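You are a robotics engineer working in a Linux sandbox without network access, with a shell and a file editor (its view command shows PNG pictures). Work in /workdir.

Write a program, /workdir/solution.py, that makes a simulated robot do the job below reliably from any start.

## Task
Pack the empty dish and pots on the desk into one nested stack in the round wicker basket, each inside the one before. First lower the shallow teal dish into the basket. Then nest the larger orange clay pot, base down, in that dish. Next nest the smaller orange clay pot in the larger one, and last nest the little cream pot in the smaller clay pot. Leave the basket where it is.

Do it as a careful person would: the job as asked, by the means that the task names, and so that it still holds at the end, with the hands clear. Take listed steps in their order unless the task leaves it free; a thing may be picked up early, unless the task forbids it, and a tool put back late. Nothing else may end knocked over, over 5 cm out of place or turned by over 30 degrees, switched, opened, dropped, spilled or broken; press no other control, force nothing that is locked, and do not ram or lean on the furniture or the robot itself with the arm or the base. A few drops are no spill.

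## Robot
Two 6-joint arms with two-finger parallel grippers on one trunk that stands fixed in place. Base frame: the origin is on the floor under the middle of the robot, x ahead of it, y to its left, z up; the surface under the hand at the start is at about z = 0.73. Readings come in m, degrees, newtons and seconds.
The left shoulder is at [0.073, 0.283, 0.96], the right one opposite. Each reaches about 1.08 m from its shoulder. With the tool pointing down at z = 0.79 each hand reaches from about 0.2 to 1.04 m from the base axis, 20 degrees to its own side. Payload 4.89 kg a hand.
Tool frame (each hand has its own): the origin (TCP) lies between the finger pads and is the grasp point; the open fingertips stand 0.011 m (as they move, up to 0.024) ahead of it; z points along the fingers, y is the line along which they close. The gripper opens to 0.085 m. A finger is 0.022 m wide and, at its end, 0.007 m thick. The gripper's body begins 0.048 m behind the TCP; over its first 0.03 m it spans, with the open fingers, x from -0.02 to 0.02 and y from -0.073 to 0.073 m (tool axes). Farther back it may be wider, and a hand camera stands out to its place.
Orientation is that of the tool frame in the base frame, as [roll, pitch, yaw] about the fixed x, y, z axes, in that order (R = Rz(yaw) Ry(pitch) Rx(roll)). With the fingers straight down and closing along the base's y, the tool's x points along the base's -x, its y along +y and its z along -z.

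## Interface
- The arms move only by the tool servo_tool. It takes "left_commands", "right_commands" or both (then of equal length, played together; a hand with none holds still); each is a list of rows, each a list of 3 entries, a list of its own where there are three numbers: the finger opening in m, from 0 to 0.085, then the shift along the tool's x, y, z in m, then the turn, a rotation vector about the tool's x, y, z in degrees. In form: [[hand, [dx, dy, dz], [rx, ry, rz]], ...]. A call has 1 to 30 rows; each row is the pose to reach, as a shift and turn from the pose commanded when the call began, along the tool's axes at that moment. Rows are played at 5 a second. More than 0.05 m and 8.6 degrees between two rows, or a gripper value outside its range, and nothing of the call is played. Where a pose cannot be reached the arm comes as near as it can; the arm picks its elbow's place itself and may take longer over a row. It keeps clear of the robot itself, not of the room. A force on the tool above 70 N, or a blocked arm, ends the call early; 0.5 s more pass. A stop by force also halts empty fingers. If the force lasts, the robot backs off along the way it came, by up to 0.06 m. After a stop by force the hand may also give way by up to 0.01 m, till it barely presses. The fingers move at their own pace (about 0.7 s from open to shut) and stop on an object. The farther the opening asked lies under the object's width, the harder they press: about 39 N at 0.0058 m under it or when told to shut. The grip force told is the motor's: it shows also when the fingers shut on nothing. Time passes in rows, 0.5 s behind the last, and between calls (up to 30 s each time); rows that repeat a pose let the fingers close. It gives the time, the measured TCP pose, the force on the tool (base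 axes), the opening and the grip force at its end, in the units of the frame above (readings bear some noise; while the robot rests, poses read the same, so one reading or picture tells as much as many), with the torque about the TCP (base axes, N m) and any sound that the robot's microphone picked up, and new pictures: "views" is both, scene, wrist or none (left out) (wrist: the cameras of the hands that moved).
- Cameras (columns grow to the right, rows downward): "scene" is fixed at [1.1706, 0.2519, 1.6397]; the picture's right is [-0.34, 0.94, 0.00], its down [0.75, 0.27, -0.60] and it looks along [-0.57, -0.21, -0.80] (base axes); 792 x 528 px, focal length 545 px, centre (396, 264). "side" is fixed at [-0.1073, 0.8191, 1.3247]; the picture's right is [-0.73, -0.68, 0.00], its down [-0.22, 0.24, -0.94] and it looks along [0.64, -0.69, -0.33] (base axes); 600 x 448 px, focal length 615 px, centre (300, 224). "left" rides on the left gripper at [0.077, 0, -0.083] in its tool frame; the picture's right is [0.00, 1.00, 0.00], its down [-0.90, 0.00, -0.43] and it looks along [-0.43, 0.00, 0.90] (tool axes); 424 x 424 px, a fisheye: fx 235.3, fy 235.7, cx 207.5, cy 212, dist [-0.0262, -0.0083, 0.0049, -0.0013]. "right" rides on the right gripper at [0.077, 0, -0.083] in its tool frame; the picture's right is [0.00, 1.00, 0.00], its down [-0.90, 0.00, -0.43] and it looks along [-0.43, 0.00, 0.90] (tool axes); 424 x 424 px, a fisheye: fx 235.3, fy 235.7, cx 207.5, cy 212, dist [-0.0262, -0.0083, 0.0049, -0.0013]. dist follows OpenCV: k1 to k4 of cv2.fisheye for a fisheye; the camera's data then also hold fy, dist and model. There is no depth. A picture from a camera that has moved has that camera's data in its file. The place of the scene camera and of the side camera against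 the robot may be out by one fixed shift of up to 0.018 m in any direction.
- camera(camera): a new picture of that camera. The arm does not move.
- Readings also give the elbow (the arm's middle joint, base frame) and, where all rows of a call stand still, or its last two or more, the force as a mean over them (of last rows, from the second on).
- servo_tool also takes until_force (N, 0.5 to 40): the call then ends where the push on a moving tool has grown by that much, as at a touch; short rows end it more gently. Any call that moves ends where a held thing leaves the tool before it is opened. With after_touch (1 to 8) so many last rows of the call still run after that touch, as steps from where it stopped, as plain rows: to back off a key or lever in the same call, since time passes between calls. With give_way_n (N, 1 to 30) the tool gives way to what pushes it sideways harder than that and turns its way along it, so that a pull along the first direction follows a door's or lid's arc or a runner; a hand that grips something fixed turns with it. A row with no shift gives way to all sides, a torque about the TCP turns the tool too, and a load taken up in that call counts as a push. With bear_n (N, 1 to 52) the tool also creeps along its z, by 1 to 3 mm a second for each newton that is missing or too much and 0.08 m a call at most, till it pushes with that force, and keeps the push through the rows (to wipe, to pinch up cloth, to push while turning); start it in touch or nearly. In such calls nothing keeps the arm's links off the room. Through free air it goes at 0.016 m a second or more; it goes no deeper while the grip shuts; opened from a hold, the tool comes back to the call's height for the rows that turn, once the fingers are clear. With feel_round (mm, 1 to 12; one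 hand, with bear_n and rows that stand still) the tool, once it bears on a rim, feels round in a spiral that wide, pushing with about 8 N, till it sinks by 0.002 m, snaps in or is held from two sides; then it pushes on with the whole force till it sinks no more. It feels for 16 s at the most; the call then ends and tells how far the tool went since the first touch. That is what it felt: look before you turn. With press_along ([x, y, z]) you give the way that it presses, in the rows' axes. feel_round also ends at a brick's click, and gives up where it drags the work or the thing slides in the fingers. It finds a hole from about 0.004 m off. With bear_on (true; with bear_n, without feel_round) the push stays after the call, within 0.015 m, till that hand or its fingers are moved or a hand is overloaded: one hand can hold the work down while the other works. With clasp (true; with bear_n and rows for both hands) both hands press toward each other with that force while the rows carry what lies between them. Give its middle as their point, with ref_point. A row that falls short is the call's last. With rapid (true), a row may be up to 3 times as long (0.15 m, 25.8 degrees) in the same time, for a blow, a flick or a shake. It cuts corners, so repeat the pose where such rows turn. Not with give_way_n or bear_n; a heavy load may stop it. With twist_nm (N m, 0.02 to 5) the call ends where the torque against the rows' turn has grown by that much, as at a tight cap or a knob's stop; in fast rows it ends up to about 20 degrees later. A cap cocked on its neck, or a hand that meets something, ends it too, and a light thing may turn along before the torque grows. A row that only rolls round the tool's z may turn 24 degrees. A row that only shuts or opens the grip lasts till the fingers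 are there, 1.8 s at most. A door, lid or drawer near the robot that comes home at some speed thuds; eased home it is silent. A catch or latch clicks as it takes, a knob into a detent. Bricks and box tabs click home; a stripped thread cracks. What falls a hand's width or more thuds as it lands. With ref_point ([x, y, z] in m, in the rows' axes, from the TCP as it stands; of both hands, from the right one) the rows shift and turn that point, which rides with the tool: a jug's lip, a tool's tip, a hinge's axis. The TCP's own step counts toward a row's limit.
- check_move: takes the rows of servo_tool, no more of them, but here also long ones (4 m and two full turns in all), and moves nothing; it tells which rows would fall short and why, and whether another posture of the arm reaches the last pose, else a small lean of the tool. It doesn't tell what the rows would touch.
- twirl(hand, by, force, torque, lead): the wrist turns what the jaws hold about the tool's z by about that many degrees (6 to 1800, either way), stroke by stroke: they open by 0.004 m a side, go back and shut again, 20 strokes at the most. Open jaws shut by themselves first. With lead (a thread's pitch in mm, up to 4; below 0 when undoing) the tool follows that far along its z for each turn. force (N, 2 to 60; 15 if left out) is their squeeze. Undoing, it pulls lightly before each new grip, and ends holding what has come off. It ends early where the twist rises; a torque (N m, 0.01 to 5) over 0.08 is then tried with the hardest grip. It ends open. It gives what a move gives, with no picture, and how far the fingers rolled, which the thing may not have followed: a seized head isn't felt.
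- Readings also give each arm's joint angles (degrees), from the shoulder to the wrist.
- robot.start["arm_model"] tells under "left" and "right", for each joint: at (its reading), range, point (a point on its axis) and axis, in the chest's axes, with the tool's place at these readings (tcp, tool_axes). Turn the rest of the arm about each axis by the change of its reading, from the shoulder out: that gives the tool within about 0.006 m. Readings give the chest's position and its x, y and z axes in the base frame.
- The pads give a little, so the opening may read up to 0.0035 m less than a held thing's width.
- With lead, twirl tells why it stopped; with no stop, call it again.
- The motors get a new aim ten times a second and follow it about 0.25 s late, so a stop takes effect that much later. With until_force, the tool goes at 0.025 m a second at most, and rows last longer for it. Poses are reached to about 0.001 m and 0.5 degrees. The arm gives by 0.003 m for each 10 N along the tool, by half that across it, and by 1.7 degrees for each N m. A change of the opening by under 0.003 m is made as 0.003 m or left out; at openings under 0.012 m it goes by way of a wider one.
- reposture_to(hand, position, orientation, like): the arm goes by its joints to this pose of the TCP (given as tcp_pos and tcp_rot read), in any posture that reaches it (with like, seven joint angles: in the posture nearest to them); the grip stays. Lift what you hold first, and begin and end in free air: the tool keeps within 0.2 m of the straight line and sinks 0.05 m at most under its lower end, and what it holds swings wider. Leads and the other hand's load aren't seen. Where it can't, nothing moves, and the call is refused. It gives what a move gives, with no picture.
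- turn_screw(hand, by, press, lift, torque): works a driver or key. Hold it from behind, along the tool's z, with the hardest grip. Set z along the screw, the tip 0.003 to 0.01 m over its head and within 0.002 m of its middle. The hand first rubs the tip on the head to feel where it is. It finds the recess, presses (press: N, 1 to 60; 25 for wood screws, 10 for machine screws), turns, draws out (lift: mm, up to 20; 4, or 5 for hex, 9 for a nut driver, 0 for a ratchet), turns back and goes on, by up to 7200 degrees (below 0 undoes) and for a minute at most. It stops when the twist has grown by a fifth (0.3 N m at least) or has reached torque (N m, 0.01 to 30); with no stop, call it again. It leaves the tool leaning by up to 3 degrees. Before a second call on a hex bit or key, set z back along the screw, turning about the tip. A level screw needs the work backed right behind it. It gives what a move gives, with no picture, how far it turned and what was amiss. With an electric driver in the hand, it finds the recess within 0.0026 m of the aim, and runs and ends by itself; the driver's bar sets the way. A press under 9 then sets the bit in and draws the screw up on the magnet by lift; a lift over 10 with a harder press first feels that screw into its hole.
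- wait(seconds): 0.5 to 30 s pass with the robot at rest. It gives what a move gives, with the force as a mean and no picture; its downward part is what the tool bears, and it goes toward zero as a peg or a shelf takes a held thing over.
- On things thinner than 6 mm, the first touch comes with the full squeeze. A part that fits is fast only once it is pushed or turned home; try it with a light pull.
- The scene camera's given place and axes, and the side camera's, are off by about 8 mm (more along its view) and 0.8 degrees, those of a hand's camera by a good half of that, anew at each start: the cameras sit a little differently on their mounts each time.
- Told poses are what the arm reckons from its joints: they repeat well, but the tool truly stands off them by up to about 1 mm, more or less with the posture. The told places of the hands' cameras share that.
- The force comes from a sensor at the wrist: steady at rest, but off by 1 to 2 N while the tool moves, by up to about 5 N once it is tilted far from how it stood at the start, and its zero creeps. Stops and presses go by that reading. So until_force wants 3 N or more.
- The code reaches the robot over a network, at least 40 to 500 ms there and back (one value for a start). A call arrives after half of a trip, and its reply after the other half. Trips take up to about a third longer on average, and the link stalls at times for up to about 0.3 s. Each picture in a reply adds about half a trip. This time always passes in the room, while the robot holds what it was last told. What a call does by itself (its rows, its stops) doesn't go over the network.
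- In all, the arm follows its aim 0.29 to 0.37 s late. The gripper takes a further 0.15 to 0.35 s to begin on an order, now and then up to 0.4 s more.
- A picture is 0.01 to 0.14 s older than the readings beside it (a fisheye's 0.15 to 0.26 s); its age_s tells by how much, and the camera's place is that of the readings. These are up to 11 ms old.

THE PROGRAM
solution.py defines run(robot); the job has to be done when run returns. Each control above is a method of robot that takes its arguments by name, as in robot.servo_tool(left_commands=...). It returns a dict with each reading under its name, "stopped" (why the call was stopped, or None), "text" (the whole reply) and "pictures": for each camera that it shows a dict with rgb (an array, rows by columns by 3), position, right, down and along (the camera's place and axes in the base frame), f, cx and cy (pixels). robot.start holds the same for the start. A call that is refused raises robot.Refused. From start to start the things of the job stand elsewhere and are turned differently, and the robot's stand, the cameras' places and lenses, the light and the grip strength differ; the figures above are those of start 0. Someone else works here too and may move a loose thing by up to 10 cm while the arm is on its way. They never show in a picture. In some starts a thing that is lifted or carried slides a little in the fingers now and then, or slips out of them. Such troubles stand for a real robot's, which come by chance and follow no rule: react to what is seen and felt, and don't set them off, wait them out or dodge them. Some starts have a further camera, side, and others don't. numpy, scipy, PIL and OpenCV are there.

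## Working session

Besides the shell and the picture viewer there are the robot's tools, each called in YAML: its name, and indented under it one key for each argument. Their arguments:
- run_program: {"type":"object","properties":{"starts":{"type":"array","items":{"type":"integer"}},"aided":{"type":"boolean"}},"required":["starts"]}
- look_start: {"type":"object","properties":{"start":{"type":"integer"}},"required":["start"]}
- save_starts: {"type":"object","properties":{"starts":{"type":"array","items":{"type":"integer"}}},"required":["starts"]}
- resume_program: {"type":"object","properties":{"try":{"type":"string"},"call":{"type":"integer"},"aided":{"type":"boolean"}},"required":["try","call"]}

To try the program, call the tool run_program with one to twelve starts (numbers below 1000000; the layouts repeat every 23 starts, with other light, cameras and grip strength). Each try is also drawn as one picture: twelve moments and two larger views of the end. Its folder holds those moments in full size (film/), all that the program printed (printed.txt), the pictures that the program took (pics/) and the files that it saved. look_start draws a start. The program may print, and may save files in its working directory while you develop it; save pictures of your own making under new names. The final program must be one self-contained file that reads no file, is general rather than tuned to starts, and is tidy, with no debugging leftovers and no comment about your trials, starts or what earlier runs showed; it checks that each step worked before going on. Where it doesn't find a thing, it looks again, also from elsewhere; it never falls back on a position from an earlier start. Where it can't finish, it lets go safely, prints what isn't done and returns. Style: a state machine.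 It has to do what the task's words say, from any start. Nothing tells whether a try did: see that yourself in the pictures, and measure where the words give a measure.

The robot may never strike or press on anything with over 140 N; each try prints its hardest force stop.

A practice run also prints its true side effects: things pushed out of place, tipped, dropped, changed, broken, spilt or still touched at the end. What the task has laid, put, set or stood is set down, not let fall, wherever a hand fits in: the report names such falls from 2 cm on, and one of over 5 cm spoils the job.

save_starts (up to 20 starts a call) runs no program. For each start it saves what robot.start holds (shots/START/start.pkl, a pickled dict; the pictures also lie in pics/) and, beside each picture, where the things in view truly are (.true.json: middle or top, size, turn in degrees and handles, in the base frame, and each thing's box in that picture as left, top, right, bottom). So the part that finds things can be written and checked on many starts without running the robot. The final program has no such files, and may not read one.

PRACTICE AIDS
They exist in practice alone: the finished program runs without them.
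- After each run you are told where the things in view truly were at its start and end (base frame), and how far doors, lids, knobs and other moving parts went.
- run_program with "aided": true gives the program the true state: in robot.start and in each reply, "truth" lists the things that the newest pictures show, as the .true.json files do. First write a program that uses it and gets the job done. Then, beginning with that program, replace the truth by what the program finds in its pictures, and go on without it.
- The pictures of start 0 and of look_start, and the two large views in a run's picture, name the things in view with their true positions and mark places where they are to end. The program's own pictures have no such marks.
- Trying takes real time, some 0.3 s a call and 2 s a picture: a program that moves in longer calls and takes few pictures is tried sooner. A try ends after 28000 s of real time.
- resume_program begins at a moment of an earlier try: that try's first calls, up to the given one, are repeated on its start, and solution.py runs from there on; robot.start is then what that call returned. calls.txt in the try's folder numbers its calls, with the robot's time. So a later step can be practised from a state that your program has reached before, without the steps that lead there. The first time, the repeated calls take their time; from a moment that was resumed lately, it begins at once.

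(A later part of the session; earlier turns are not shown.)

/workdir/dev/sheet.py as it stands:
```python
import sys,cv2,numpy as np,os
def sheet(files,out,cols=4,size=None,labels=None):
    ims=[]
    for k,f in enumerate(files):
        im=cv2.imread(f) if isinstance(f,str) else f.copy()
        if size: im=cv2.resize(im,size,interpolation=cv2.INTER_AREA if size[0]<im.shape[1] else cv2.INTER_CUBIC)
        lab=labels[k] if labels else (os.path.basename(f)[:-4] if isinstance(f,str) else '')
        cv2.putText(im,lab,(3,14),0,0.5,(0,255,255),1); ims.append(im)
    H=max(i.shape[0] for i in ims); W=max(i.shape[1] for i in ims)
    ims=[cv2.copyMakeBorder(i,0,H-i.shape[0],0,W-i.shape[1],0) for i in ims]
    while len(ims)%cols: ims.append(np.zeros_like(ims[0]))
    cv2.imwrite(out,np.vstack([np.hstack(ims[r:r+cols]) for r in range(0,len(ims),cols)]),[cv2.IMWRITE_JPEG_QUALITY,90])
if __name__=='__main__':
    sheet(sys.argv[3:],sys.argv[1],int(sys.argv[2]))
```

run_program:
  starts: [1,4,22]
  aided: true

```text
start 1: the program crashed; ended at 124 s after 49 calls; force stops 0; side effects: none; picture: runs/008_start1/film.png
truly, at the start (base frame, m): sorting dish middle [0.789, 0.41, 0.748], turned 59.0 degrees; wicker pot middle [0.903, -0.078, 0.766], turned 175.0 degrees; clay flower pot middle [0.66, -0.18, 0.781], turned -90.0 degrees; clay flower pot middle [0.713, 0.175, 0.771], turned -7.0 degrees; brush pot middle [0.629, 0.062, 0.765], turned -18.0 degrees; printer copy key middle [0.907, 0.374, 0.922], slid to -0.0 (shut 0.0, open 0.002); printer power key middle [0.907, 0.41, 0.922], slid to -0.0 (shut 0.0, open 0.002); printer scan key middle [0.907, 0.338, 0.922], slid to -0.0 (shut 0.0, open 0.002); printer output flap middle [0.886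, 0.535, 0.814], turned to 0.0 degrees (shut 0.0, open 90.0); ink hatch middle [0.996, 0.365, 0.936], turned to -0.0 degrees (shut 0.0, open 95.0); pencil case middle [0.66, -0.39, 0.759]
truly, at the end (base frame, m): sorting dish middle [0.899, -0.08, 0.753], turned 0.0 degrees; wicker pot middle [0.899, -0.08, 0.766], turned 174.0 degrees; clay flower pot middle [0.902, -0.078, 0.801], turned -118.0 degrees; clay flower pot middle [0.901, -0.078, 0.797], turned -28.0 degrees; brush pot middle [0.901, -0.078, 0.798], turned -25.0 degrees; pencil case middle [0.66, -0.39, 0.759]; printer copy key middle [0.907, 0.374, 0.922], slid to -0.0 (shut 0.0, open 0.002); printer scan key middle [0.907, 0.338, 0.922], slid to -0.0 (shut 0.0, open 0.002); printer power key middle [0.907, 0.41, 0.922], slid to -0.0 (shut 0.0, open 0.002)
truly, parts that move: printer copy key slides from 0 (shut) to 2 (open) mm: -0 at the start, -0 to -0 on the way, -0 at the end; printer power key slides from 0 (shut) to 2 (open) mm: -0 at the start, -0 to -0 on the way, -0 at the end; printer scan key slides from 0 (shut) to 2 (open) mm: -0 at the start, -0 to -0 on the way, -0 at the end; printer output flap turns from 0 (shut) to 90 (open) degrees: 0 at the start, 0 to 0 on the way, 0 at the end; ink hatch turns from 0 (shut) to 95 (open) degrees: -0 at the start, -0 to -0 on the way, -0 at the end; paper cassette slides from 0 (shut) to 280 (open) mm: 0 at the start, 0 to 0 on the way, 0 at the end; keyboard space key slides from 0 (shut) to 2 (open) mm: -0 at the start, -0 to -0 on the way, -0 at the end; keyboard save key slides from 0 (shut) to 2 (open) mm: -0 at the start, -0 to -0 on the way, -0 at the end
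] t2 tcp [0.7351 0.1356 0.8486] w 0.0092 fz -2.8 
  81.5 above smaller [0.902, -0.081, 0.903] t8 | larger  [0.901, -0.077, 0.801] t6 tcp [ 0.901  -0.1194  0.9626] w 0.0081 fz -2.5 
  85.8 down 0.0245 smaller [0.901, -0.08, 0.823] t7 | larger  [0.901, -0.078, 0.801] t6 tcp [ 0.9007 -0.1188  0.8826] w 0.0081 fz -1.5 stopped in row 19 (right hand): the force on the tool changed by as much as was asked; the
  88.0 open smaller [0.901, -0.077, 0.797] t8 | larger  [0.902, -0.077, 0.801] t8 tcp [ 0.9007 -0.1187  0.8826] w 0.0163 fz -0.1 
  91.4 clear smaller [0.901, -0.077, 0.797] t8 | larger  [0.902, -0.077, 0.801] t8 | wicker  [0.899, -0.08, 0.766] t0 tcp [ 0.9008 -0.1188  0.953 ] w 0.0163 fz -0.4 
cream pot right cost 0.32 side 1 tilt 10 roll -0.0
  96.0 hover cream p [0.629, 0.062, 0.765] t0 tcp [0.6275 0.0619 0.8861] w 0.0781 fz 0.2 
  97.4 near cream p [0.629, 0.062, 0.765] t0 tcp [0.6222 0.058  0.84  ] w 0.0781 fz 0.2 
 101.9 grip cream p [0.629, 0.062, 0.765] t0 tcp [0.627  0.0606 0.8059] w 0.0511 fz 0.0 
 103.6 lift cream p [0.629, 0.062, 0.79] t0 tcp [0.6266 0.0604 0.8312] w 0.0511 fz -3.6 
 108.5 above cream p [0.901, -0.076, 0.902] t0 | smaller [0.901, -0.077, 0.797] t8 tcp [ 0.8991 -0.0774  0.9428] w 0.0511 fz -3.1 
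 113.1 down 0.0178 cream p [0.901, -0.077, 0.816] t0 | smaller [0.901, -0.077, 0.797] t8 tcp [ 0.8986 -0.0783  0.857 ] w 0.0511 fz -0.8 stopped in row 20 (right hand): the force on the tool changed by as much as was asked; the
 115.1 open cream p [0.901, -0.078, 0.798] t7 | smaller [0.901, -0.078, 0.797] t7 tcp [ 0.8988 -0.078   0.8569] w 0.0596 fz 0.4 
 118.6 clear cream p [0.901, -0.078, 0.798] t7 | smaller [0.901, -0.078, 0.797] t7 | wicker  [0.899, -0.08, 0.766] t0 tcp [ 0.8984 -0.0787  0.9274] w 0.0599 fz -0.8 
Traceback (most recent call last):
  File "solution.py", line 382, in run
    park(last); note(robot.camera(camera='scene'),'end',*NEST)
                ~~~~^^^^^^^^^^^^^^^^^^^^^^^^^^^^^^^^^^^^^^^^^^
  File "solution.py", line 343, in note
    print('%6.1f'%r['clock'],tag,' | '.join('%s %s t%s'%(v.name[:7],TT[v]['centre'],TT[v]['tilt']) for v in vs),('tcp %s w %s fz %s %s'%(a.pose[:3,3],a.opening,r[a.side+'_contact_force'][2],(r['stopped'] or '')[:90])) if a else '')
                  ~^^^^^^^^^
KeyError: 'clock'

start 4: the program crashed; ended at 133 s after 49 calls; force stops 0; side effects: brush pot is still touched; flower pot is still touched; picture: runs/008_start4/film.png
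truly, at the start (base frame, m): sorting dish middle [1.011, 0.158, 0.748], turned -120.0 degrees; wicker pot middle [0.889, -0.051, 0.766], turned -170.0 degrees; clay flower pot middle [0.726, -0.222, 0.781], turned -84.0 degrees; clay flower pot middle [0.726, 0.177, 0.771], turned 12.0 degrees; brush pot middle [0.692, 0.036, 0.765], turned -65.0 degrees; printer copy key middle [0.957, 0.324, 0.922], slid to -0.0 (shut 0.0, open 0.002); printer power key middle [0.957, 0.36, 0.922], slid to -0.0 (shut 0.0, open 0.002); printer scan key middle [0.957, 0.288, 0.922], slid to -0.0 (shut 0.0, open 0.002)
truly, at the end (base frame, m): sorting dish middle [0.887, -0.054, 0.753], turned -104.0 degrees; wicker pot middle [0.887, -0.053, 0.766], turned -172.0 degrees; clay flower pot middle [0.887, -0.054, 0.801], turned -94.0 degrees; clay flower pot middle [0.494, -0.362, 1.038], turned -42.0 degrees; brush pot middle [0.494, -0.361, 1.039], turned -91.0 degrees; pencil case middle [0.71, -0.44, 0.759]
truly, parts that move: printer copy key slides from 0 (shut) to 2 (open) mm: -0 at the start, -0 to -0 on the way, -0 at the end; printer power key slides from 0 (shut) to 2 (open) mm: -0 at the start, -0 to -0 on the way, -0 at the end; printer scan key slides from 0 (shut) to 2 (open) mm: -0 at the start, -0 to -0 on the way, -0 at the end; ink hatch turns from 0 (shut) to 95 (open) degrees: -0 at the start, -0 to -0 on the way, -0 at the end; keyboard space key slides from 0 (shut) to 2 (open) mm: -0 at the start, -0 to -0 on the way, -0 at the end; keyboard z key slides from 0 (shut) to 2 (open) mm: -0 at the start, -0 to -0 on the way, -0 at the end; keyboard a key slides from 0 (shut) to 2 (open) mm: -0 at the start, -0 to -0 on the way, -0 at the end; keyboard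 save key slides from 0 (shut) to 2 (open) mm: -0 at the start, -0 to -0 on the way, -0 at the end
 t3 tcp [0.7477 0.1374 0.8487] w 0.0044 fz -3.5 
  83.6 above smaller [0.888, -0.055, 0.896] t9 | larger  [0.887, -0.05, 0.801] t7 tcp [ 0.8874 -0.0905  0.9629] w 0.0048 fz -2.6 
  88.4 down 0.0163 smaller [0.887, -0.052, 0.81] t6 | larger  [0.887, -0.052, 0.801] t3 tcp [ 0.8874 -0.0903  0.8755] w 0.0048 fz -2.9 stopped in row 20 (right hand): the force on the tool changed by as much as was asked; the
  90.9 open smaller [0.887, -0.052, 0.808] t2 | larger  [0.887, -0.053, 0.801] t2 tcp [ 0.8864 -0.0901  0.8765] w 0.016 fz -0.4 
  94.5 clear smaller [0.887, -0.052, 0.808] t2 | larger  [0.887, -0.053, 0.801] t2 | wicker  [0.887, -0.053, 0.766] t0 tcp [ 0.8864 -0.0901  0.946 ] w 0.016 fz -0.5 
cream pot right cost 0.27 side 1 tilt 10 roll 0.0
  98.8 hover cream p [0.692, 0.036, 0.765] t0 tcp [0.6898 0.0351 0.8865] w 0.0779 fz -0.1 
 100.5 near cream p [0.692, 0.036, 0.765] t0 tcp [0.6849 0.0315 0.8409] w 0.0779 fz 0.3 
 105.4 grip cream p [0.692, 0.036, 0.765] t0 tcp [0.6902 0.0354 0.806 ] w 0.0517 fz -0.4 
 107.2 lift cream p [0.692, 0.036, 0.789] t0 tcp [0.6899 0.0351 0.83  ] w 0.0517 fz -3.2 
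 111.5 above cream p [0.886, -0.052, 0.904] t0 | smaller [0.887, -0.052, 0.808] t2 tcp [ 0.8843 -0.0523  0.9443] w 0.0517 fz -3.0 
 116.6 down 0.0003 cream p [0.886, -0.053, 0.809] t0 | smaller [0.887, -0.053, 0.808] t1 tcp [ 0.8849 -0.0531  0.8503] w 0.0517 fz -2.0 stopped in row 20 (right hand): the force on the tool changed by as much as was asked; the
 123.4 open cream p [0.887, -0.053, 0.81] t1 | smaller [0.887, -0.053, 0.808] t1 tcp [ 0.8849 -0.053   0.85  ] w 0.0548 fz -1.1 
 127.1 clear cream p [0.887, -0.054, 0.878] t1 | smaller [0.888, -0.054, 0.876] t1 | wicker  [0.887, -0.053, 0.766] t0 tcp [ 0.8853 -0.0532  0.9183] w 0.0544 fz -5.5 
Traceback (most recent call last):
  File "solution.py", line 382, in run
    park(last); note(robot.camera(camera='scene'),'end',*NEST)
                ~~~~^^^^^^^^^^^^^^^^^^^^^^^^^^^^^^^^^^^^^^^^^^
  File "solution.py", line 343, in note
    print('%6.1f'%r['clock'],tag,' | '.join('%s %s t%s'%(v.name[:7],TT[v]['centre'],TT[v]['tilt']) for v in vs),('tcp %s w %s fz %s %s'%(a.pose[:3,3],a.opening,r[a.side+'_contact_force'][2],(r['stopped'] or '')[:90])) if a else '')
                  ~^^^^^^^^^
KeyError: 'clock'

start 22: the program crashed; ended at 134 s after 49 calls; force stops 0; side effects: none; picture: runs/008_start22/film.png
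truly, at the start (base frame, m): sorting dish middle [0.738, 0.226, 0.748], turned -19.0 degrees; wicker pot middle [0.894, -0.099, 0.766], turned 80.0 degrees; clay flower pot middle [0.704, -0.168, 0.781], turned 28.0 degrees; clay flower pot middle [0.773, 0.375, 0.771], turned -163.0 degrees; brush pot middle [0.742, 0.064, 0.765], turned 144.0 degrees; printer power key middle [0.957, 0.36, 0.922], slid to -0.0 (shut 0.0, open 0.002); printer copy key middle [0.957, 0.324, 0.922], slid to -0.0 (shut 0.0, open 0.002); printer scan key middle [0.957, 0.288, 0.922], slid to -0.0 (shut 0.0, open 0.002); printer output flap middle [0.936, 0.485, 0.814], turned to 0.0 degrees (shut 0.0, open 90.0); pencil case middle [0.71, -0.44, 0.759]; ink hatch middle [1.046, 0.315, 0.936], turned to -0.0 degrees (shut 0.0, open 95.0)
truly, at the end (base frame, m): sorting dish middle [0.738, 0.223, 0.748], turned -18.0 degrees; wicker pot middle [0.894, -0.099, 0.766], turned 80.0 degrees; clay flower pot middle [0.739, 0.227, 0.796], turned 72.0 degrees; clay flower pot middle [0.737, 0.23, 0.802], turned -162.0 degrees; brush pot middle [0.738, 0.231, 0.803], turned 165.0 degrees; pencil case middle [0.71, -0.44, 0.759]
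truly, parts that move: printer power key slides from 0 (shut) to 2 (open) mm: -0 at the start, -0 to -0 on the way, -0 at the end; printer copy key slides from 0 (shut) to 2 (open) mm: -0 at the start, -0 to -0 on the way, -0 at the end; printer scan key slides from 0 (shut) to 2 (open) mm: -0 at the start, -0 to -0 on the way, -0 at the end; printer output flap turns from 0 (shut) to 90 (open) degrees: 0 at the start, 0 to 0 on the way, 0 at the end; ink hatch turns from 0 (shut) to 95 (open) degrees: -0 at the start, -0 to -0 on the way, -0 at the end; keyboard space key slides from 0 (shut) to 2 (open) mm: -0 at the start, -0 to -0 on the way, -0 at the end; keyboard save key slides from 0 (shut) to 2 (open) mm: -0 at the start, -0 to -0 on the way, -0 at the end; keyboard z key slides from 0 (shut) to 2 (open) mm: -0 at the start, -0 to -0 on the way, -0 at the end
 fz 2.2 
  86.2 lift smaller [0.776, 0.381, 0.793] t4 tcp [0.7676 0.4199 0.8494] w 0.0069 fz -2.4 
  90.3 above smaller [0.739, 0.226, 0.905] t3 | larger  [0.739, 0.227, 0.796] t6 tcp [0.7389 0.2672 0.9606] w 0.0069 fz -2.2 
  94.7 down 0.0301 smaller [0.739, 0.227, 0.829] t3 | larger  [0.739, 0.227, 0.796] t6 tcp [0.7388 0.2673 0.885 ] w 0.0064 fz -1.3 stopped in row 18 (left hand): the force on the tool changed by as much as was asked; the 
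  97.4 open smaller [0.738, 0.231, 0.802] t7 | larger  [0.739, 0.227, 0.796] t7 tcp [0.7389 0.2674 0.8852] w 0.0164 fz 0.7 
 101.2 clear smaller [0.738, 0.231, 0.802] t7 | larger  [0.739, 0.227, 0.796] t7 | wicker  [0.894, -0.099, 0.766] t0 tcp [0.739  0.2674 0.9547] w 0.0164 fz 0.0 
cream pot left cost 0.0 side 1 tilt 0 roll 10.0
 105.7 hover cream p [0.742, 0.064, 0.765] t0 tcp [0.7425 0.0638 0.8856] w 0.078 fz 0.4 
 107.3 near cream p [0.742, 0.064, 0.765] t0 tcp [0.7418 0.0646 0.8415] w 0.078 fz 0.7 
 112.5 grip cream p [0.742, 0.064, 0.765] t0 tcp [0.7429 0.0637 0.8067] w 0.0508 fz 0.7 
 114.4 lift cream p [0.742, 0.064, 0.79] t0 tcp [0.7426 0.0639 0.8311] w 0.0508 fz -2.3 
 118.5 above cream p [0.738, 0.231, 0.896] t1 | smaller [0.738, 0.231, 0.802] t7 tcp [0.7389 0.2314 0.938 ] w 0.0508 fz -2.0 
 123.0 down 0.0172 cream p [0.738, 0.231, 0.82] t1 | smaller [0.738, 0.23, 0.802] t6 tcp [0.7388 0.2311 0.8613] w 0.0508 fz -1.1 stopped in row 18 (left hand): the force on the tool changed by as much as was asked; the 
 125.5 open cream p [0.738, 0.231, 0.803] t6 | smaller [0.737, 0.23, 0.802] t6 tcp [0.7382 0.2316 0.8616] w 0.0603 fz 0.9 
 129.3 clear cream p [0.738, 0.231, 0.803] t6 | smaller [0.737, 0.23, 0.802] t6 | wicker  [0.894, -0.099, 0.766] t0 tcp [0.7385 0.2313 0.9311] w 0.0603 fz 0.1 
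Traceback (most recent call last):
  File "solution.py", line 382, in run
    park(last); note(robot.camera(camera='scene'),'end',*NEST)
                ~~~~^^^^^^^^^^^^^^^^^^^^^^^^^^^^^^^^^^^^^^^^^^
  File "solution.py", line 343, in note
    print('%6.1f'%r['clock'],tag,' | '.join('%s %s t%s'%(v.name[:7],TT[v]['centre'],TT[v]['tilt']) for v in vs),('tcp %s w %s fz %s %s'%(a.pose[:3,3],a.opening,r[a.side+'_contact_force'][2],(r['stopped'] or '')[:90])) if a else '')
                  ~^^^^^^^^^
KeyError: 'clock'
```

```bash
cd /workdir; cut -c1-175 runs/008_start1/printed.txt | head -27; echo; cut -c1-175 runs/008_start4/printed.txt | sed -n '2,20p'; echo;  cut -c1-175 runs/008_start22/printed.txt | sed -n '2,20p'; python3 - <<'EOF'
import sys,glob,cv2; sys.path.insert(0,'dev')
from sheet import sheet
fs=sorted(f for f in glob.glob('runs/008_start4/pics/*.png') if ('left' in f or 'right' in f) and '000_' not in f)
sheet(fs,'dev/out/s.jpg',6,size=(300,300))
EOF
```

```text
   0.0 start wicker  [0.903, -0.078, 0.766] t0 | teal di [0.789, 0.41, 0.748] t0 | larger  [0.66, -0.18, 0.781] t0 | smaller [0.713, 0.175, 0.771] t0 | cream p [0.629, 0.062, 
teal dish left cost 1.32 side 1 tilt 35 roll 6.0
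  10.1 hover teal di [0.789, 0.41, 0.748] t0 tcp [0.7838 0.3534 0.8525] w 0.0259 fz -1.4 
  11.4 near teal di [0.789, 0.41, 0.748] t0 tcp [0.7732 0.337  0.8009] w 0.0259 fz -1.1 
  15.9 grip teal di [0.789, 0.41, 0.749] t1 tcp [0.7839 0.3536 0.7725] w 0.0056 fz -1.6 
  17.6 lift teal di [0.789, 0.41, 0.774] t1 tcp [0.7839 0.3537 0.7977] w 0.0056 fz -3.7 
  23.4 above teal di [0.899, -0.081, 0.849] t27 | wicker  [0.903, -0.078, 0.766] t0 tcp [ 0.8621 -0.0939  0.896 ] w 0.0056 fz -1.7 
  27.8 down -0.0020 teal di [0.899, -0.08, 0.767] t27 | wicker  [0.903, -0.078, 0.766] t0 tcp [ 0.8621 -0.0934  0.814 ] w 0.0056 fz -1.1 stopped in row 17 (left hand): the for
  30.0 open teal di [0.898, -0.081, 0.765] t22 | wicker  [0.901, -0.079, 0.766] t0 tcp [ 0.862  -0.0935  0.8141] w 0.0141 fz -0.2 
  33.4 clear teal di [0.9, -0.079, 0.753] t0 | wicker  [0.899, -0.08, 0.766] t0 | wicker  [0.899, -0.08, 0.766] t0 tcp [ 0.8628 -0.0934  0.8838] w 0.0141 fz -0.3 
larger clay pot right cost 0.02 side 1 tilt 12 roll -10.0
  43.2 hover larger  [0.66, -0.18, 0.781] t0 tcp [ 0.6698 -0.2359  0.9086] w 0.0363 fz 0.4 
  44.5 near larger  [0.66, -0.18, 0.781] t0 tcp [ 0.6711 -0.2428  0.8633] w 0.0363 fz 0.3 
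  49.0 grip larger  [0.667, -0.182, 0.781] t0 tcp [ 0.6694 -0.2363  0.8303] w 0.0104 fz 1.7 
  50.9 lift larger  [0.667, -0.187, 0.799] t8 tcp [ 0.6697 -0.2362  0.8545] w 0.0096 fz -2.8 
  55.5 above larger  [0.9, -0.079, 0.87] t7 | teal di [0.9, -0.079, 0.753] t0 tcp [ 0.8882 -0.1277  0.9251] w 0.0096 fz -2.6 
  59.4 down -0.0013 larger  [0.901, -0.077, 0.801] t6 | teal di [0.899, -0.08, 0.753] t0 tcp [ 0.8896 -0.1272  0.8547] w 0.0092 fz -0.9 stopped in row 16 (right hand): the for
  61.6 open larger  [0.901, -0.077, 0.801] t6 | teal di [0.899, -0.08, 0.753] t0 tcp [ 0.8896 -0.1272  0.8548] w 0.0281 fz 0.9 
  65.1 clear larger  [0.901, -0.077, 0.801] t6 | teal di [0.899, -0.08, 0.753] t0 | wicker  [0.899, -0.08, 0.766] t0 tcp [ 0.8894 -0.1271  0.9251] w 0.0281 fz -0.6 
smaller clay pot right cost 0.25 side 1 tilt 10 roll -3.0
  68.9 hover smaller [0.713, 0.175, 0.771] t0 tcp [0.7362 0.1365 0.9036] w 0.0248 fz -0.2 
  70.3 near smaller [0.713, 0.175, 0.771] t0 tcp [0.7299 0.1325 0.8588] w 0.0248 fz 0.2 
  74.8 grip smaller [0.714, 0.173, 0.771] t0 tcp [0.7353 0.1352 0.8243] w 0.0096 fz 2.5 
  76.5 lift smaller [0.714, 0.172, 0.794] t2 tcp [0.7351 0.1356 0.8486] w 0.0092 fz -2.8 
  81.5 above smaller [0.902, -0.081, 0.903] t8 | larger  [0.901, -0.077, 0.801] t6 tcp [ 0.901  -0.1194  0.9626] w 0.0081 fz -2.5 
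  85.8 down 0.0245 smaller [0.901, -0.08, 0.823] t7 | larger  [0.901, -0.078, 0.801] t6 tcp [ 0.9007 -0.1188  0.8826] w 0.0081 fz -1.5 stopped in row 19 (right hand): the forc
  88.0 open smaller [0.901, -0.077, 0.797] t8 | larger  [0.902, -0.077, 0.801] t8 tcp [ 0.9007 -0.1187  0.8826] w 0.0163 fz -0.1 

teal dish left cost 0.9 side 1 tilt 35 roll 43.0
  11.3 hover teal di [1.011, 0.158, 0.748] t0 tcp [0.9648 0.1232 0.8513] w 0.026 fz -1.0 
  12.8 near teal di [1.011, 0.158, 0.748] t0 tcp [0.946  0.1206 0.8016] w 0.026 fz -0.6 
  17.7 grip teal di [1.011, 0.157, 0.75] t3 tcp [0.9657 0.1228 0.7719] w 0.0036 fz -1.2 
  19.6 lift teal di [1.011, 0.157, 0.775] t3 tcp [0.9661 0.123  0.7968] w 0.0036 fz -2.6 
  23.9 above teal di [0.887, -0.056, 0.838] t28 | wicker  [0.889, -0.051, 0.766] t0 tcp [ 0.861  -0.0856  0.8947] w 0.0027 fz -2.1 
  27.9 down 0.0089 teal di [0.888, -0.056, 0.767] t27 | wicker  [0.889, -0.051, 0.766] t0 tcp [ 0.8619 -0.0861  0.8231] w 0.0027 fz -1.9 stopped in row 16 (left hand): the for
  30.4 open teal di [0.886, -0.057, 0.765] t22 | wicker  [0.889, -0.051, 0.766] t0 tcp [ 0.8614 -0.0854  0.8237] w 0.0141 fz -0.9 
  34.0 clear teal di [0.887, -0.052, 0.753] t0 | wicker  [0.886, -0.053, 0.766] t0 | wicker  [0.886, -0.053, 0.766] t0 tcp [ 0.8617 -0.0855  0.8945] w 0.0141 fz -0.5 
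larger clay pot right cost 0.02 side 1 tilt 12 roll -9.0
  44.2 hover larger  [0.726, -0.222, 0.781] t0 tcp [ 0.7315 -0.2783  0.909 ] w 0.0357 fz -1.2 
  45.7 near larger  [0.726, -0.222, 0.781] t0 tcp [ 0.7314 -0.2856  0.8636] w 0.0357 fz -1.0 
  50.6 grip larger  [0.727, -0.223, 0.782] t0 tcp [ 0.7315 -0.2785  0.8296] w 0.0141 fz -0.6 
  52.4 lift larger  [0.727, -0.227, 0.801] t6 tcp [ 0.7315 -0.2787  0.854 ] w 0.0137 fz -4.3 
  56.9 above larger  [0.888, -0.052, 0.869] t5 | teal di [0.887, -0.052, 0.753] t0 tcp [ 0.8837 -0.1041  0.9213] w 0.0137 fz -3.5 
  61.0 down -0.0001 larger  [0.887, -0.051, 0.801] t5 | teal di [0.887, -0.054, 0.753] t0 tcp [ 0.8822 -0.1037  0.8534] w 0.0137 fz -1.7 stopped in row 16 (right hand): the fo
  63.4 open larger  [0.887, -0.05, 0.801] t7 | teal di [0.887, -0.054, 0.753] t0 tcp [ 0.8826 -0.1043  0.8533] w 0.0283 fz -1.1 
  67.1 clear larger  [0.887, -0.05, 0.801] t7 | teal di [0.887, -0.054, 0.753] t0 | wicker  [0.887, -0.053, 0.766] t0 tcp [ 0.8827 -0.1044  0.9235] w 0.0283 fz -1.4 
smaller clay pot right cost 0.25 side 1 tilt 10 roll -3.0

teal dish right cost 0.14 side -1 tilt 30 roll -34.0
  12.0 hover teal di [0.738, 0.226, 0.748] t0 tcp [0.6801 0.2314 0.9021] w 0.026 fz 0.4 
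  13.2 near teal di [0.738, 0.226, 0.748] t0 tcp [0.6802 0.2313 0.9026] w 0.026 fz 0.3 
  17.0 grip teal di [0.738, 0.226, 0.748] t0 tcp [0.6802 0.2314 0.9006] w 0.0 fz 0.4 
  18.9 lift teal di [0.738, 0.226, 0.748] t0 tcp [0.6804 0.2314 0.9254] w 0.0 fz 0.2 
  24.8 above teal di [0.738, 0.226, 0.748] t0 | wicker  [0.894, -0.099, 0.766] t0 tcp [ 0.8506 -0.0843  1.0314] w 0.0 fz 0.0 
  29.6 down -0.0033 teal di [0.738, 0.226, 0.748] t0 | wicker  [0.894, -0.099, 0.766] t0 tcp [ 0.8688 -0.1163  0.9487] w 0.0 fz -0.1 
  32.3 open teal di [0.738, 0.226, 0.748] t0 | wicker  [0.894, -0.099, 0.766] t0 tcp [ 0.8689 -0.1162  0.9487] w 0.014 fz 0.1 
  36.3 clear teal di [0.738, 0.226, 0.748] t0 | wicker  [0.894, -0.099, 0.766] t0 | wicker  [0.894, -0.099, 0.766] t0 tcp [ 0.867  -0.1162  1.0182] w 0.014 fz -0.6 
larger clay pot left cost 0.02 side 1 tilt 12 roll 13.0
  48.3 hover larger  [0.704, -0.168, 0.781] t0 tcp [ 0.6583 -0.2015  0.9087] w 0.036 fz -0.4 
  50.0 near larger  [0.704, -0.168, 0.781] t0 tcp [ 0.6523 -0.2063  0.8637] w 0.036 fz 0.6 
  55.1 grip larger  [0.705, -0.171, 0.781] t0 tcp [ 0.6583 -0.2005  0.8292] w 0.0127 fz 1.2 
  57.0 lift larger  [0.701, -0.174, 0.8] t7 tcp [ 0.6582 -0.2012  0.8533] w 0.0125 fz -2.7 
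  62.9 above larger  [0.738, 0.226, 0.869] t6 | teal di [0.738, 0.226, 0.748] t0 tcp [0.7297 0.1759 0.922 ] w 0.0125 fz -2.2 
  67.3 down -0.0005 larger  [0.739, 0.228, 0.796] t6 | teal di [0.738, 0.225, 0.748] t0 tcp [0.7305 0.1766 0.8483] w 0.0125 fz -0.8 stopped in row 17 (left hand): the force on
  70.0 open larger  [0.739, 0.227, 0.796] t6 | teal di [0.738, 0.224, 0.748] t0 tcp [0.7298 0.1756 0.8487] w 0.0276 fz 1.2 
  73.8 clear larger  [0.739, 0.227, 0.796] t6 | teal di [0.738, 0.224, 0.748] t0 | wicker  [0.894, -0.099, 0.766] t0 tcp [0.7293 0.1758 0.9187] w 0.0276 fz 0.7 
smaller clay pot left cost 0.0 side -1 tilt 0 roll 4.0
```

View /workdir/dev/out/s.jpg

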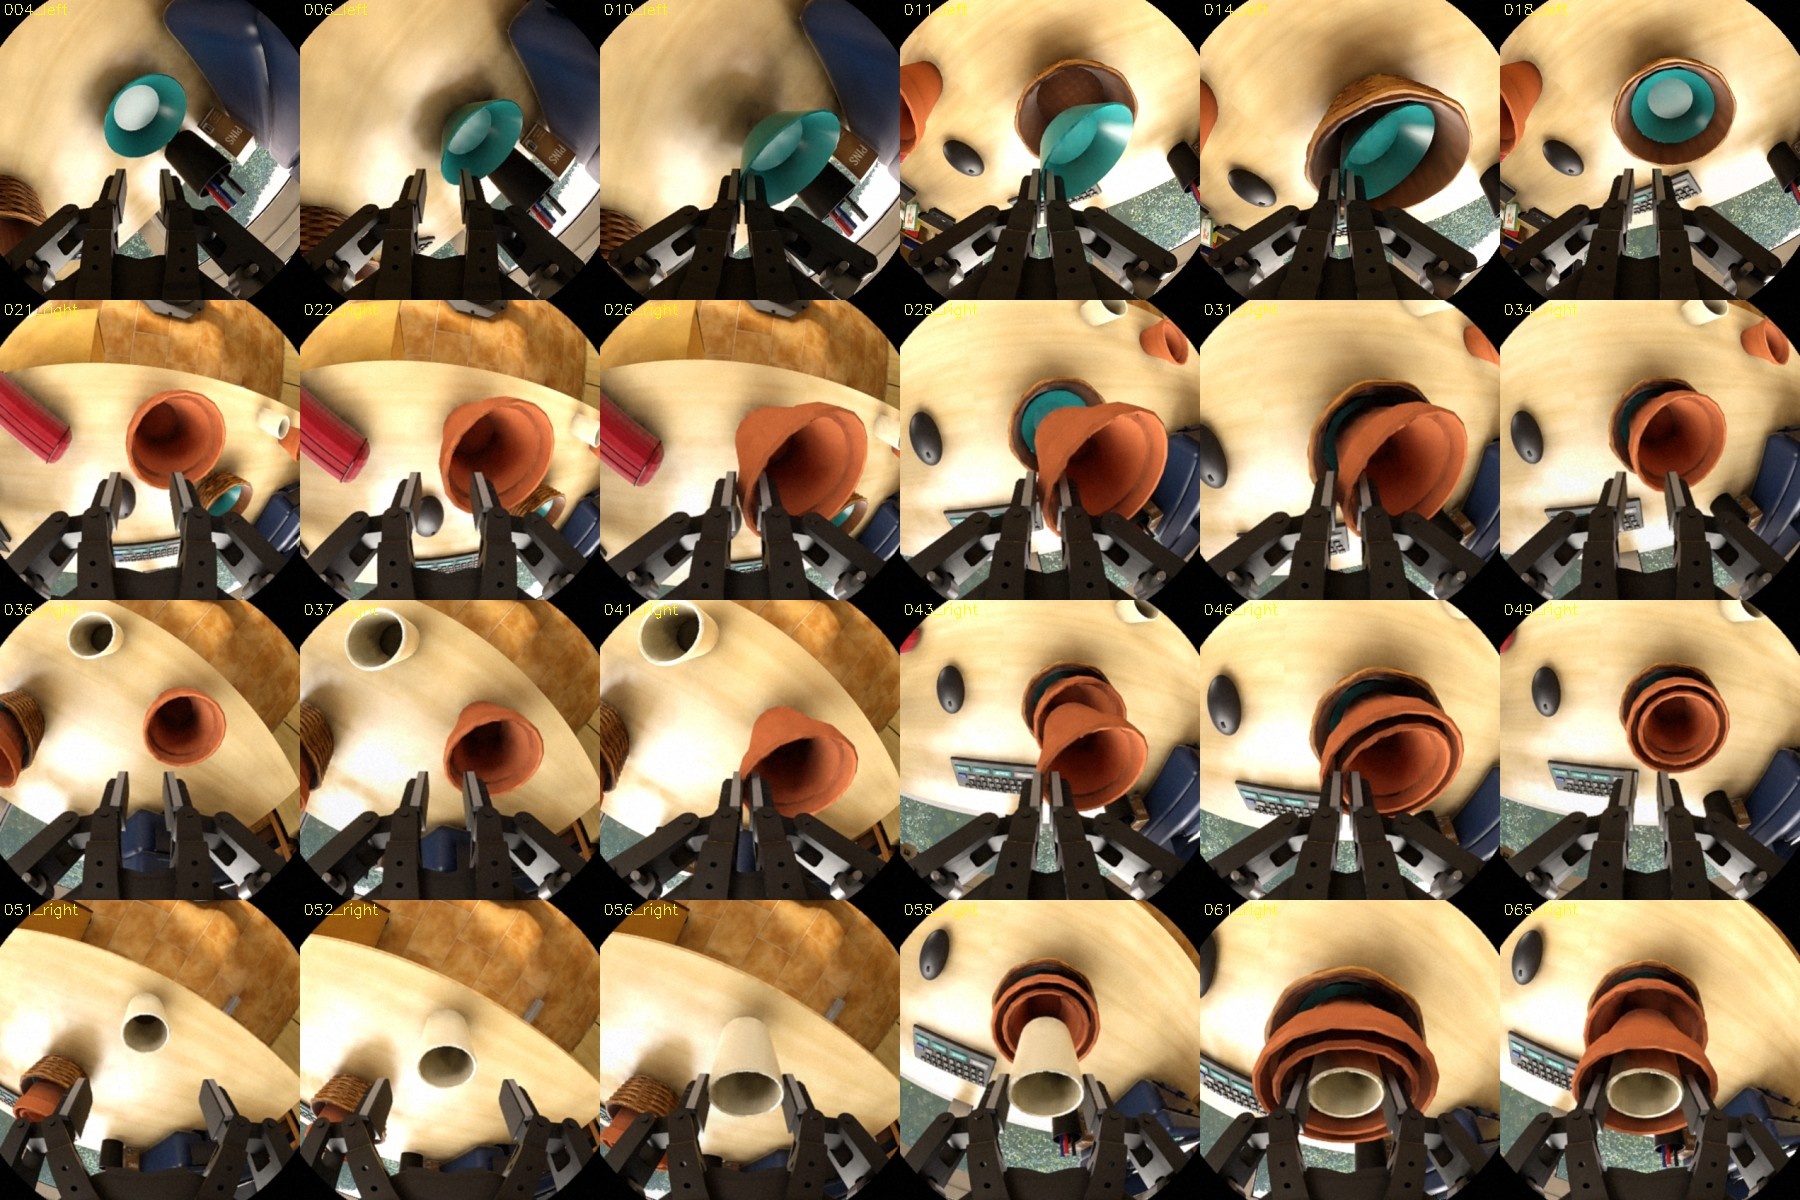

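```bash
cd /workdir && ls -la . dev dev/src runs && cat dev/src/10_geometry.py
```

```text
.:
total 48
drwxr-xr-x  7 agent agent  4096 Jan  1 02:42 .
drwxr-xr-x 22 root  root   4096 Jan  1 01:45 ..
drwxr-xr-x  4 agent agent  4096 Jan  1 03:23 dev
drwxr-xr-x  2 agent agent  4096 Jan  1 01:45 pics
drwxr-xr-x 10 agent agent  4096 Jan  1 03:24 runs
drwxr-xr-x 42 agent agent  4096 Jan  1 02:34 shots
-rw-r--r--  1 agent agent 17093 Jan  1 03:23 solution.py
drwxr-xr-x  3 agent agent  4096 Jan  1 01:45 start0

dev:
total 72
drwxr-xr-x 4 agent agent 4096 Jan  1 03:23 .
drwxr-xr-x 7 agent agent 4096 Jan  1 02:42 ..
-rw-r--r-- 1 agent agent 4076 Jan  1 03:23 aided1.py
-rw-r--r-- 1 agent agent 1130 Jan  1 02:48 cam.py
-rw-r--r-- 1 agent agent  493 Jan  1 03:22 data.py
drwxr-xr-x 2 agent agent 4096 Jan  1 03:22 out
-rw-r--r-- 1 agent agent  864 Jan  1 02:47 sheet.py
drwxr-xr-x 2 agent agent 4096 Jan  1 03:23 src
-rw-r--r-- 1 agent agent  977 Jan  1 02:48 t1.py
-rw-r--r-- 1 agent agent  753 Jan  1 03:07 t2.py
-rw-r--r-- 1 agent agent 2417 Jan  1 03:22 t3.py
-rw-r--r-- 1 agent agent  670 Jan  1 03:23 t4.py
-rw-r--r-- 1 agent agent 1454 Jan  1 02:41 x1.py
-rw-r--r-- 1 agent agent 3059 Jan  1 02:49 x2.py
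-rw-r--r-- 1 agent agent 2106 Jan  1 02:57 x3.py
-rw-r--r-- 1 agent agent  625 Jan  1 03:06 x4.py
-rw-r--r-- 1 agent agent 2404 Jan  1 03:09 x5.py
-rw-r--r-- 1 agent agent 3397 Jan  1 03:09 xlib.py

dev/src:
total 28
drwxr-xr-x 2 agent agent 4096 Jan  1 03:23 .
drwxr-xr-x 4 agent agent 4096 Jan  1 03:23 ..
-rw-r--r-- 1 agent agent 5389 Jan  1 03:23 10_geometry.py
-rw-r--r-- 1 agent agent 4247 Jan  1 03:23 30_arm.py
-rw-r--r-- 1 agent agent 3381 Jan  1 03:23 40_plan.py

runs:
total 40
drwxr-xr-x 10 agent agent 4096 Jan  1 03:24 .
drwxr-xr-x  7 agent agent 4096 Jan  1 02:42 ..
drwxr-xr-x  4 agent agent 4096 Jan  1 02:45 003_start0
drwxr-xr-x  4 agent agent 4096 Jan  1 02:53 004_start3
drwxr-xr-x  4 agent agent 4096 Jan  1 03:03 005_start3
drwxr-xr-x  4 agent agent 4096 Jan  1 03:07 006_start3
drwxr-xr-x  4 agent agent 4096 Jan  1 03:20 007_start3
drwxr-xr-x  4 agent agent 4096 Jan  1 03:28 008_start1
drwxr-xr-x  4 agent agent 4096 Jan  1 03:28 008_start22
drwxr-xr-x  4 agent agent 4096 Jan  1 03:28 008_start4
"""Nest the dish, the two clay pots and the cream pot in the wicker basket.

A pose is a 4 x 4 matrix in the base frame. A vessel's frame sits in the middle
of its mouth, with z pointing out of it. Lengths are in metres, angles in degrees.
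"""
from dataclasses import dataclass
from itertools import product

import cv2
import numpy as np
from scipy import ndimage
from scipy.optimize import least_squares
from scipy.spatial.transform import Rotation

DESK = 0.73
UP = np.array([0.0, 0.0, 1.0])


# ---------------------------------------------------------------- geometry

def shift(x=0.0, y=0.0, z=0.0):
    pose = np.eye(4)
    pose[:3, 3] = x, y, z
    return pose


def turn(x=0.0, y=0.0, z=0.0):
    """The pose that turns by a rotation vector."""
    pose = np.eye(4)
    pose[:3, :3] = Rotation.from_rotvec([x, y, z], degrees=True).as_matrix()
    return pose


def turn_of(pose):
    return Rotation.from_matrix(pose[..., :3, :3]).as_rotvec(degrees=True)


def inv(pose):
    return np.linalg.inv(pose)


def carry(pose, points):
    """Points given in a pose's frame, in the frame that the pose is given in."""
    return points @ np.swapaxes(pose[..., :3, :3], -1, -2) + pose[..., None, :3, 3]


def raised(pose, by):
    return shift(z=by) @ pose


def at_height(pose, z):
    return raised(pose, z - pose[2, 3])


def apart(a, b):
    """The level distance between two poses."""
    return float(np.linalg.norm(a[:2, 3] - b[:2, 3]))


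def tilt(pose):
    return float(np.degrees(np.arccos(np.clip(pose[2, 2], -1, 1))))


def blend(a, b, shares):
    """Poses at these shares of the straight way from a to b."""
    shares = np.asarray(shares, float)[:, None]
    poses = np.tile(np.eye(4), (len(shares), 1, 1))
    poses[:, :3, 3] = a[:3, 3] + shares * (b[:3, 3] - a[:3, 3])
    part = Rotation.from_rotvec(shares * turn_of(inv(a) @ b), degrees=True)
    poses[:, :3, :3] = a[:3, :3] @ part.as_matrix()
    return poses


def steps(a, b, length, angle):
    """How many steps of at most this length and angle lead from a to b."""
    need = max(np.linalg.norm(b[:3, 3] - a[:3, 3]) / length,
               np.linalg.norm(turn_of(inv(a) @ b)) / angle)
    return max(1, int(np.ceil(need)))


DOWN = turn(y=180)  # fingers straight down, camera on the robot's side


# ---------------------------------------------------------------- the things

@dataclass(frozen=True)
class Vessel:
    name: str
    colour: str
    outline: tuple        # (radius, depth under the rim), from the rim to the base
    mouth: float          # inner radius at the rim
    wall: float = 0.0     # radius at which the wall is pinched; 0: gripped across
    slope: float = 0.0    # lean of the pinched wall
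    bite: float = 0.0     # how far the fingertips go past the rim
    approach: float = 0.0  # finger opening on the way in
    loosened: float = 0.0  # finger opening that lets it go
    held: tuple = ()      # finger openings that mean it is held
    seat: float = 0.0     # height of its rim over the rim of the one it rests in

    @property
    def radius(self):
        return self.outline[0][0]

    @property
    def height(self):
        return self.outline[-1][1]

    def standing_at(self, x, y):
        return shift(x, y, DESK + self.height)


BASKET = Vessel("wicker basket", "wicker", ((0.069, 0), (0.055, 0.071)), 0.0655)
DISH = Vessel("teal dish", "teal", ((0.055, 0), (0.034, 0.036)), 0.054,
              0.053, 30, 0.016, 0.026, 0.014, (0.0012, 0.012), -0.030)
LARGE = Vessel("larger clay pot", "clay",
               ((0.0605, 0), (0.0605, 0.018), (0.054, 0.0185), (0.040, 0.103)), 0.055,
               0.0575, 12, 0.028, 0.036, 0.028, (0.004, 0.022), 0.081)
SMALL = Vessel("smaller clay pot", "clay",
               ((0.048, 0), (0.048, 0.0145), (0.043, 0.015), (0.032, 0.082)), 0.044,
               0.045, 0, 0.012, 0.026, 0.016, (0.003, 0.016), -0.008)
CREAM = Vessel("cream pot", "cream", ((0.0255, 0), (0.0255, 0.070)), 0.0225,
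               0.0, 0, 0.015, 0.078, 0.060, (0.042, 0.057), -0.005)
NEST = (BASKET, DISH, LARGE, SMALL, CREAM)


# ---------------------------------------------------------------- the hand

OPEN = 0.085


def fingertip(opening):
    """How far the fingertips stand ahead of the TCP; they swing on a link."""
    return np.sqrt(0.0575 ** 2 - (opening / 2 - 0.0057) ** 2) - 0.033


def hand_balls(opening):
    """Balls (x, y, z, radius in the tool frame) that cover the hand."""
    half, tip = opening / 2, fingertip(opening)
    finger = [(half + 0.005, tip - 0.008, 0.011), (half + 0.007, tip - 0.026, 0.013),
              (half + 0.012, tip - 0.046, 0.019), (0.044 + half / 2, -0.050, 0.015),
              (0.058 + half / 6, -0.074, 0.014)]
    balls = [(0, side * y, z, r) for side in (-1, 1) for y, z, r in finger]
    balls += [(0, 0, -0.080, 0.040), (0, 0, -0.130, 0.045), (0, 0, -0.180, 0.045),
              (0.088, 0, -0.106, 0.025), (-0.048, 0, -0.107, 0.028)]
    return np.array(balls)


def grasp(vessel, side, lean):
    """The tool's pose in the vessel's frame. The vessel lies toward this side of the
    tool's y, and the tool leans about the line along which it closes."""
    tips = shift(y=-side * vessel.wall) @ turn(x=side * vessel.slope)
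    tips = tips @ shift(x=vessel.bite * np.tan(np.radians(lean)) / 2, z=-vessel.bite)
    return tips @ DOWN @ turn(y=-lean) @ shift(z=-fingertip(np.mean(vessel.held)))
```

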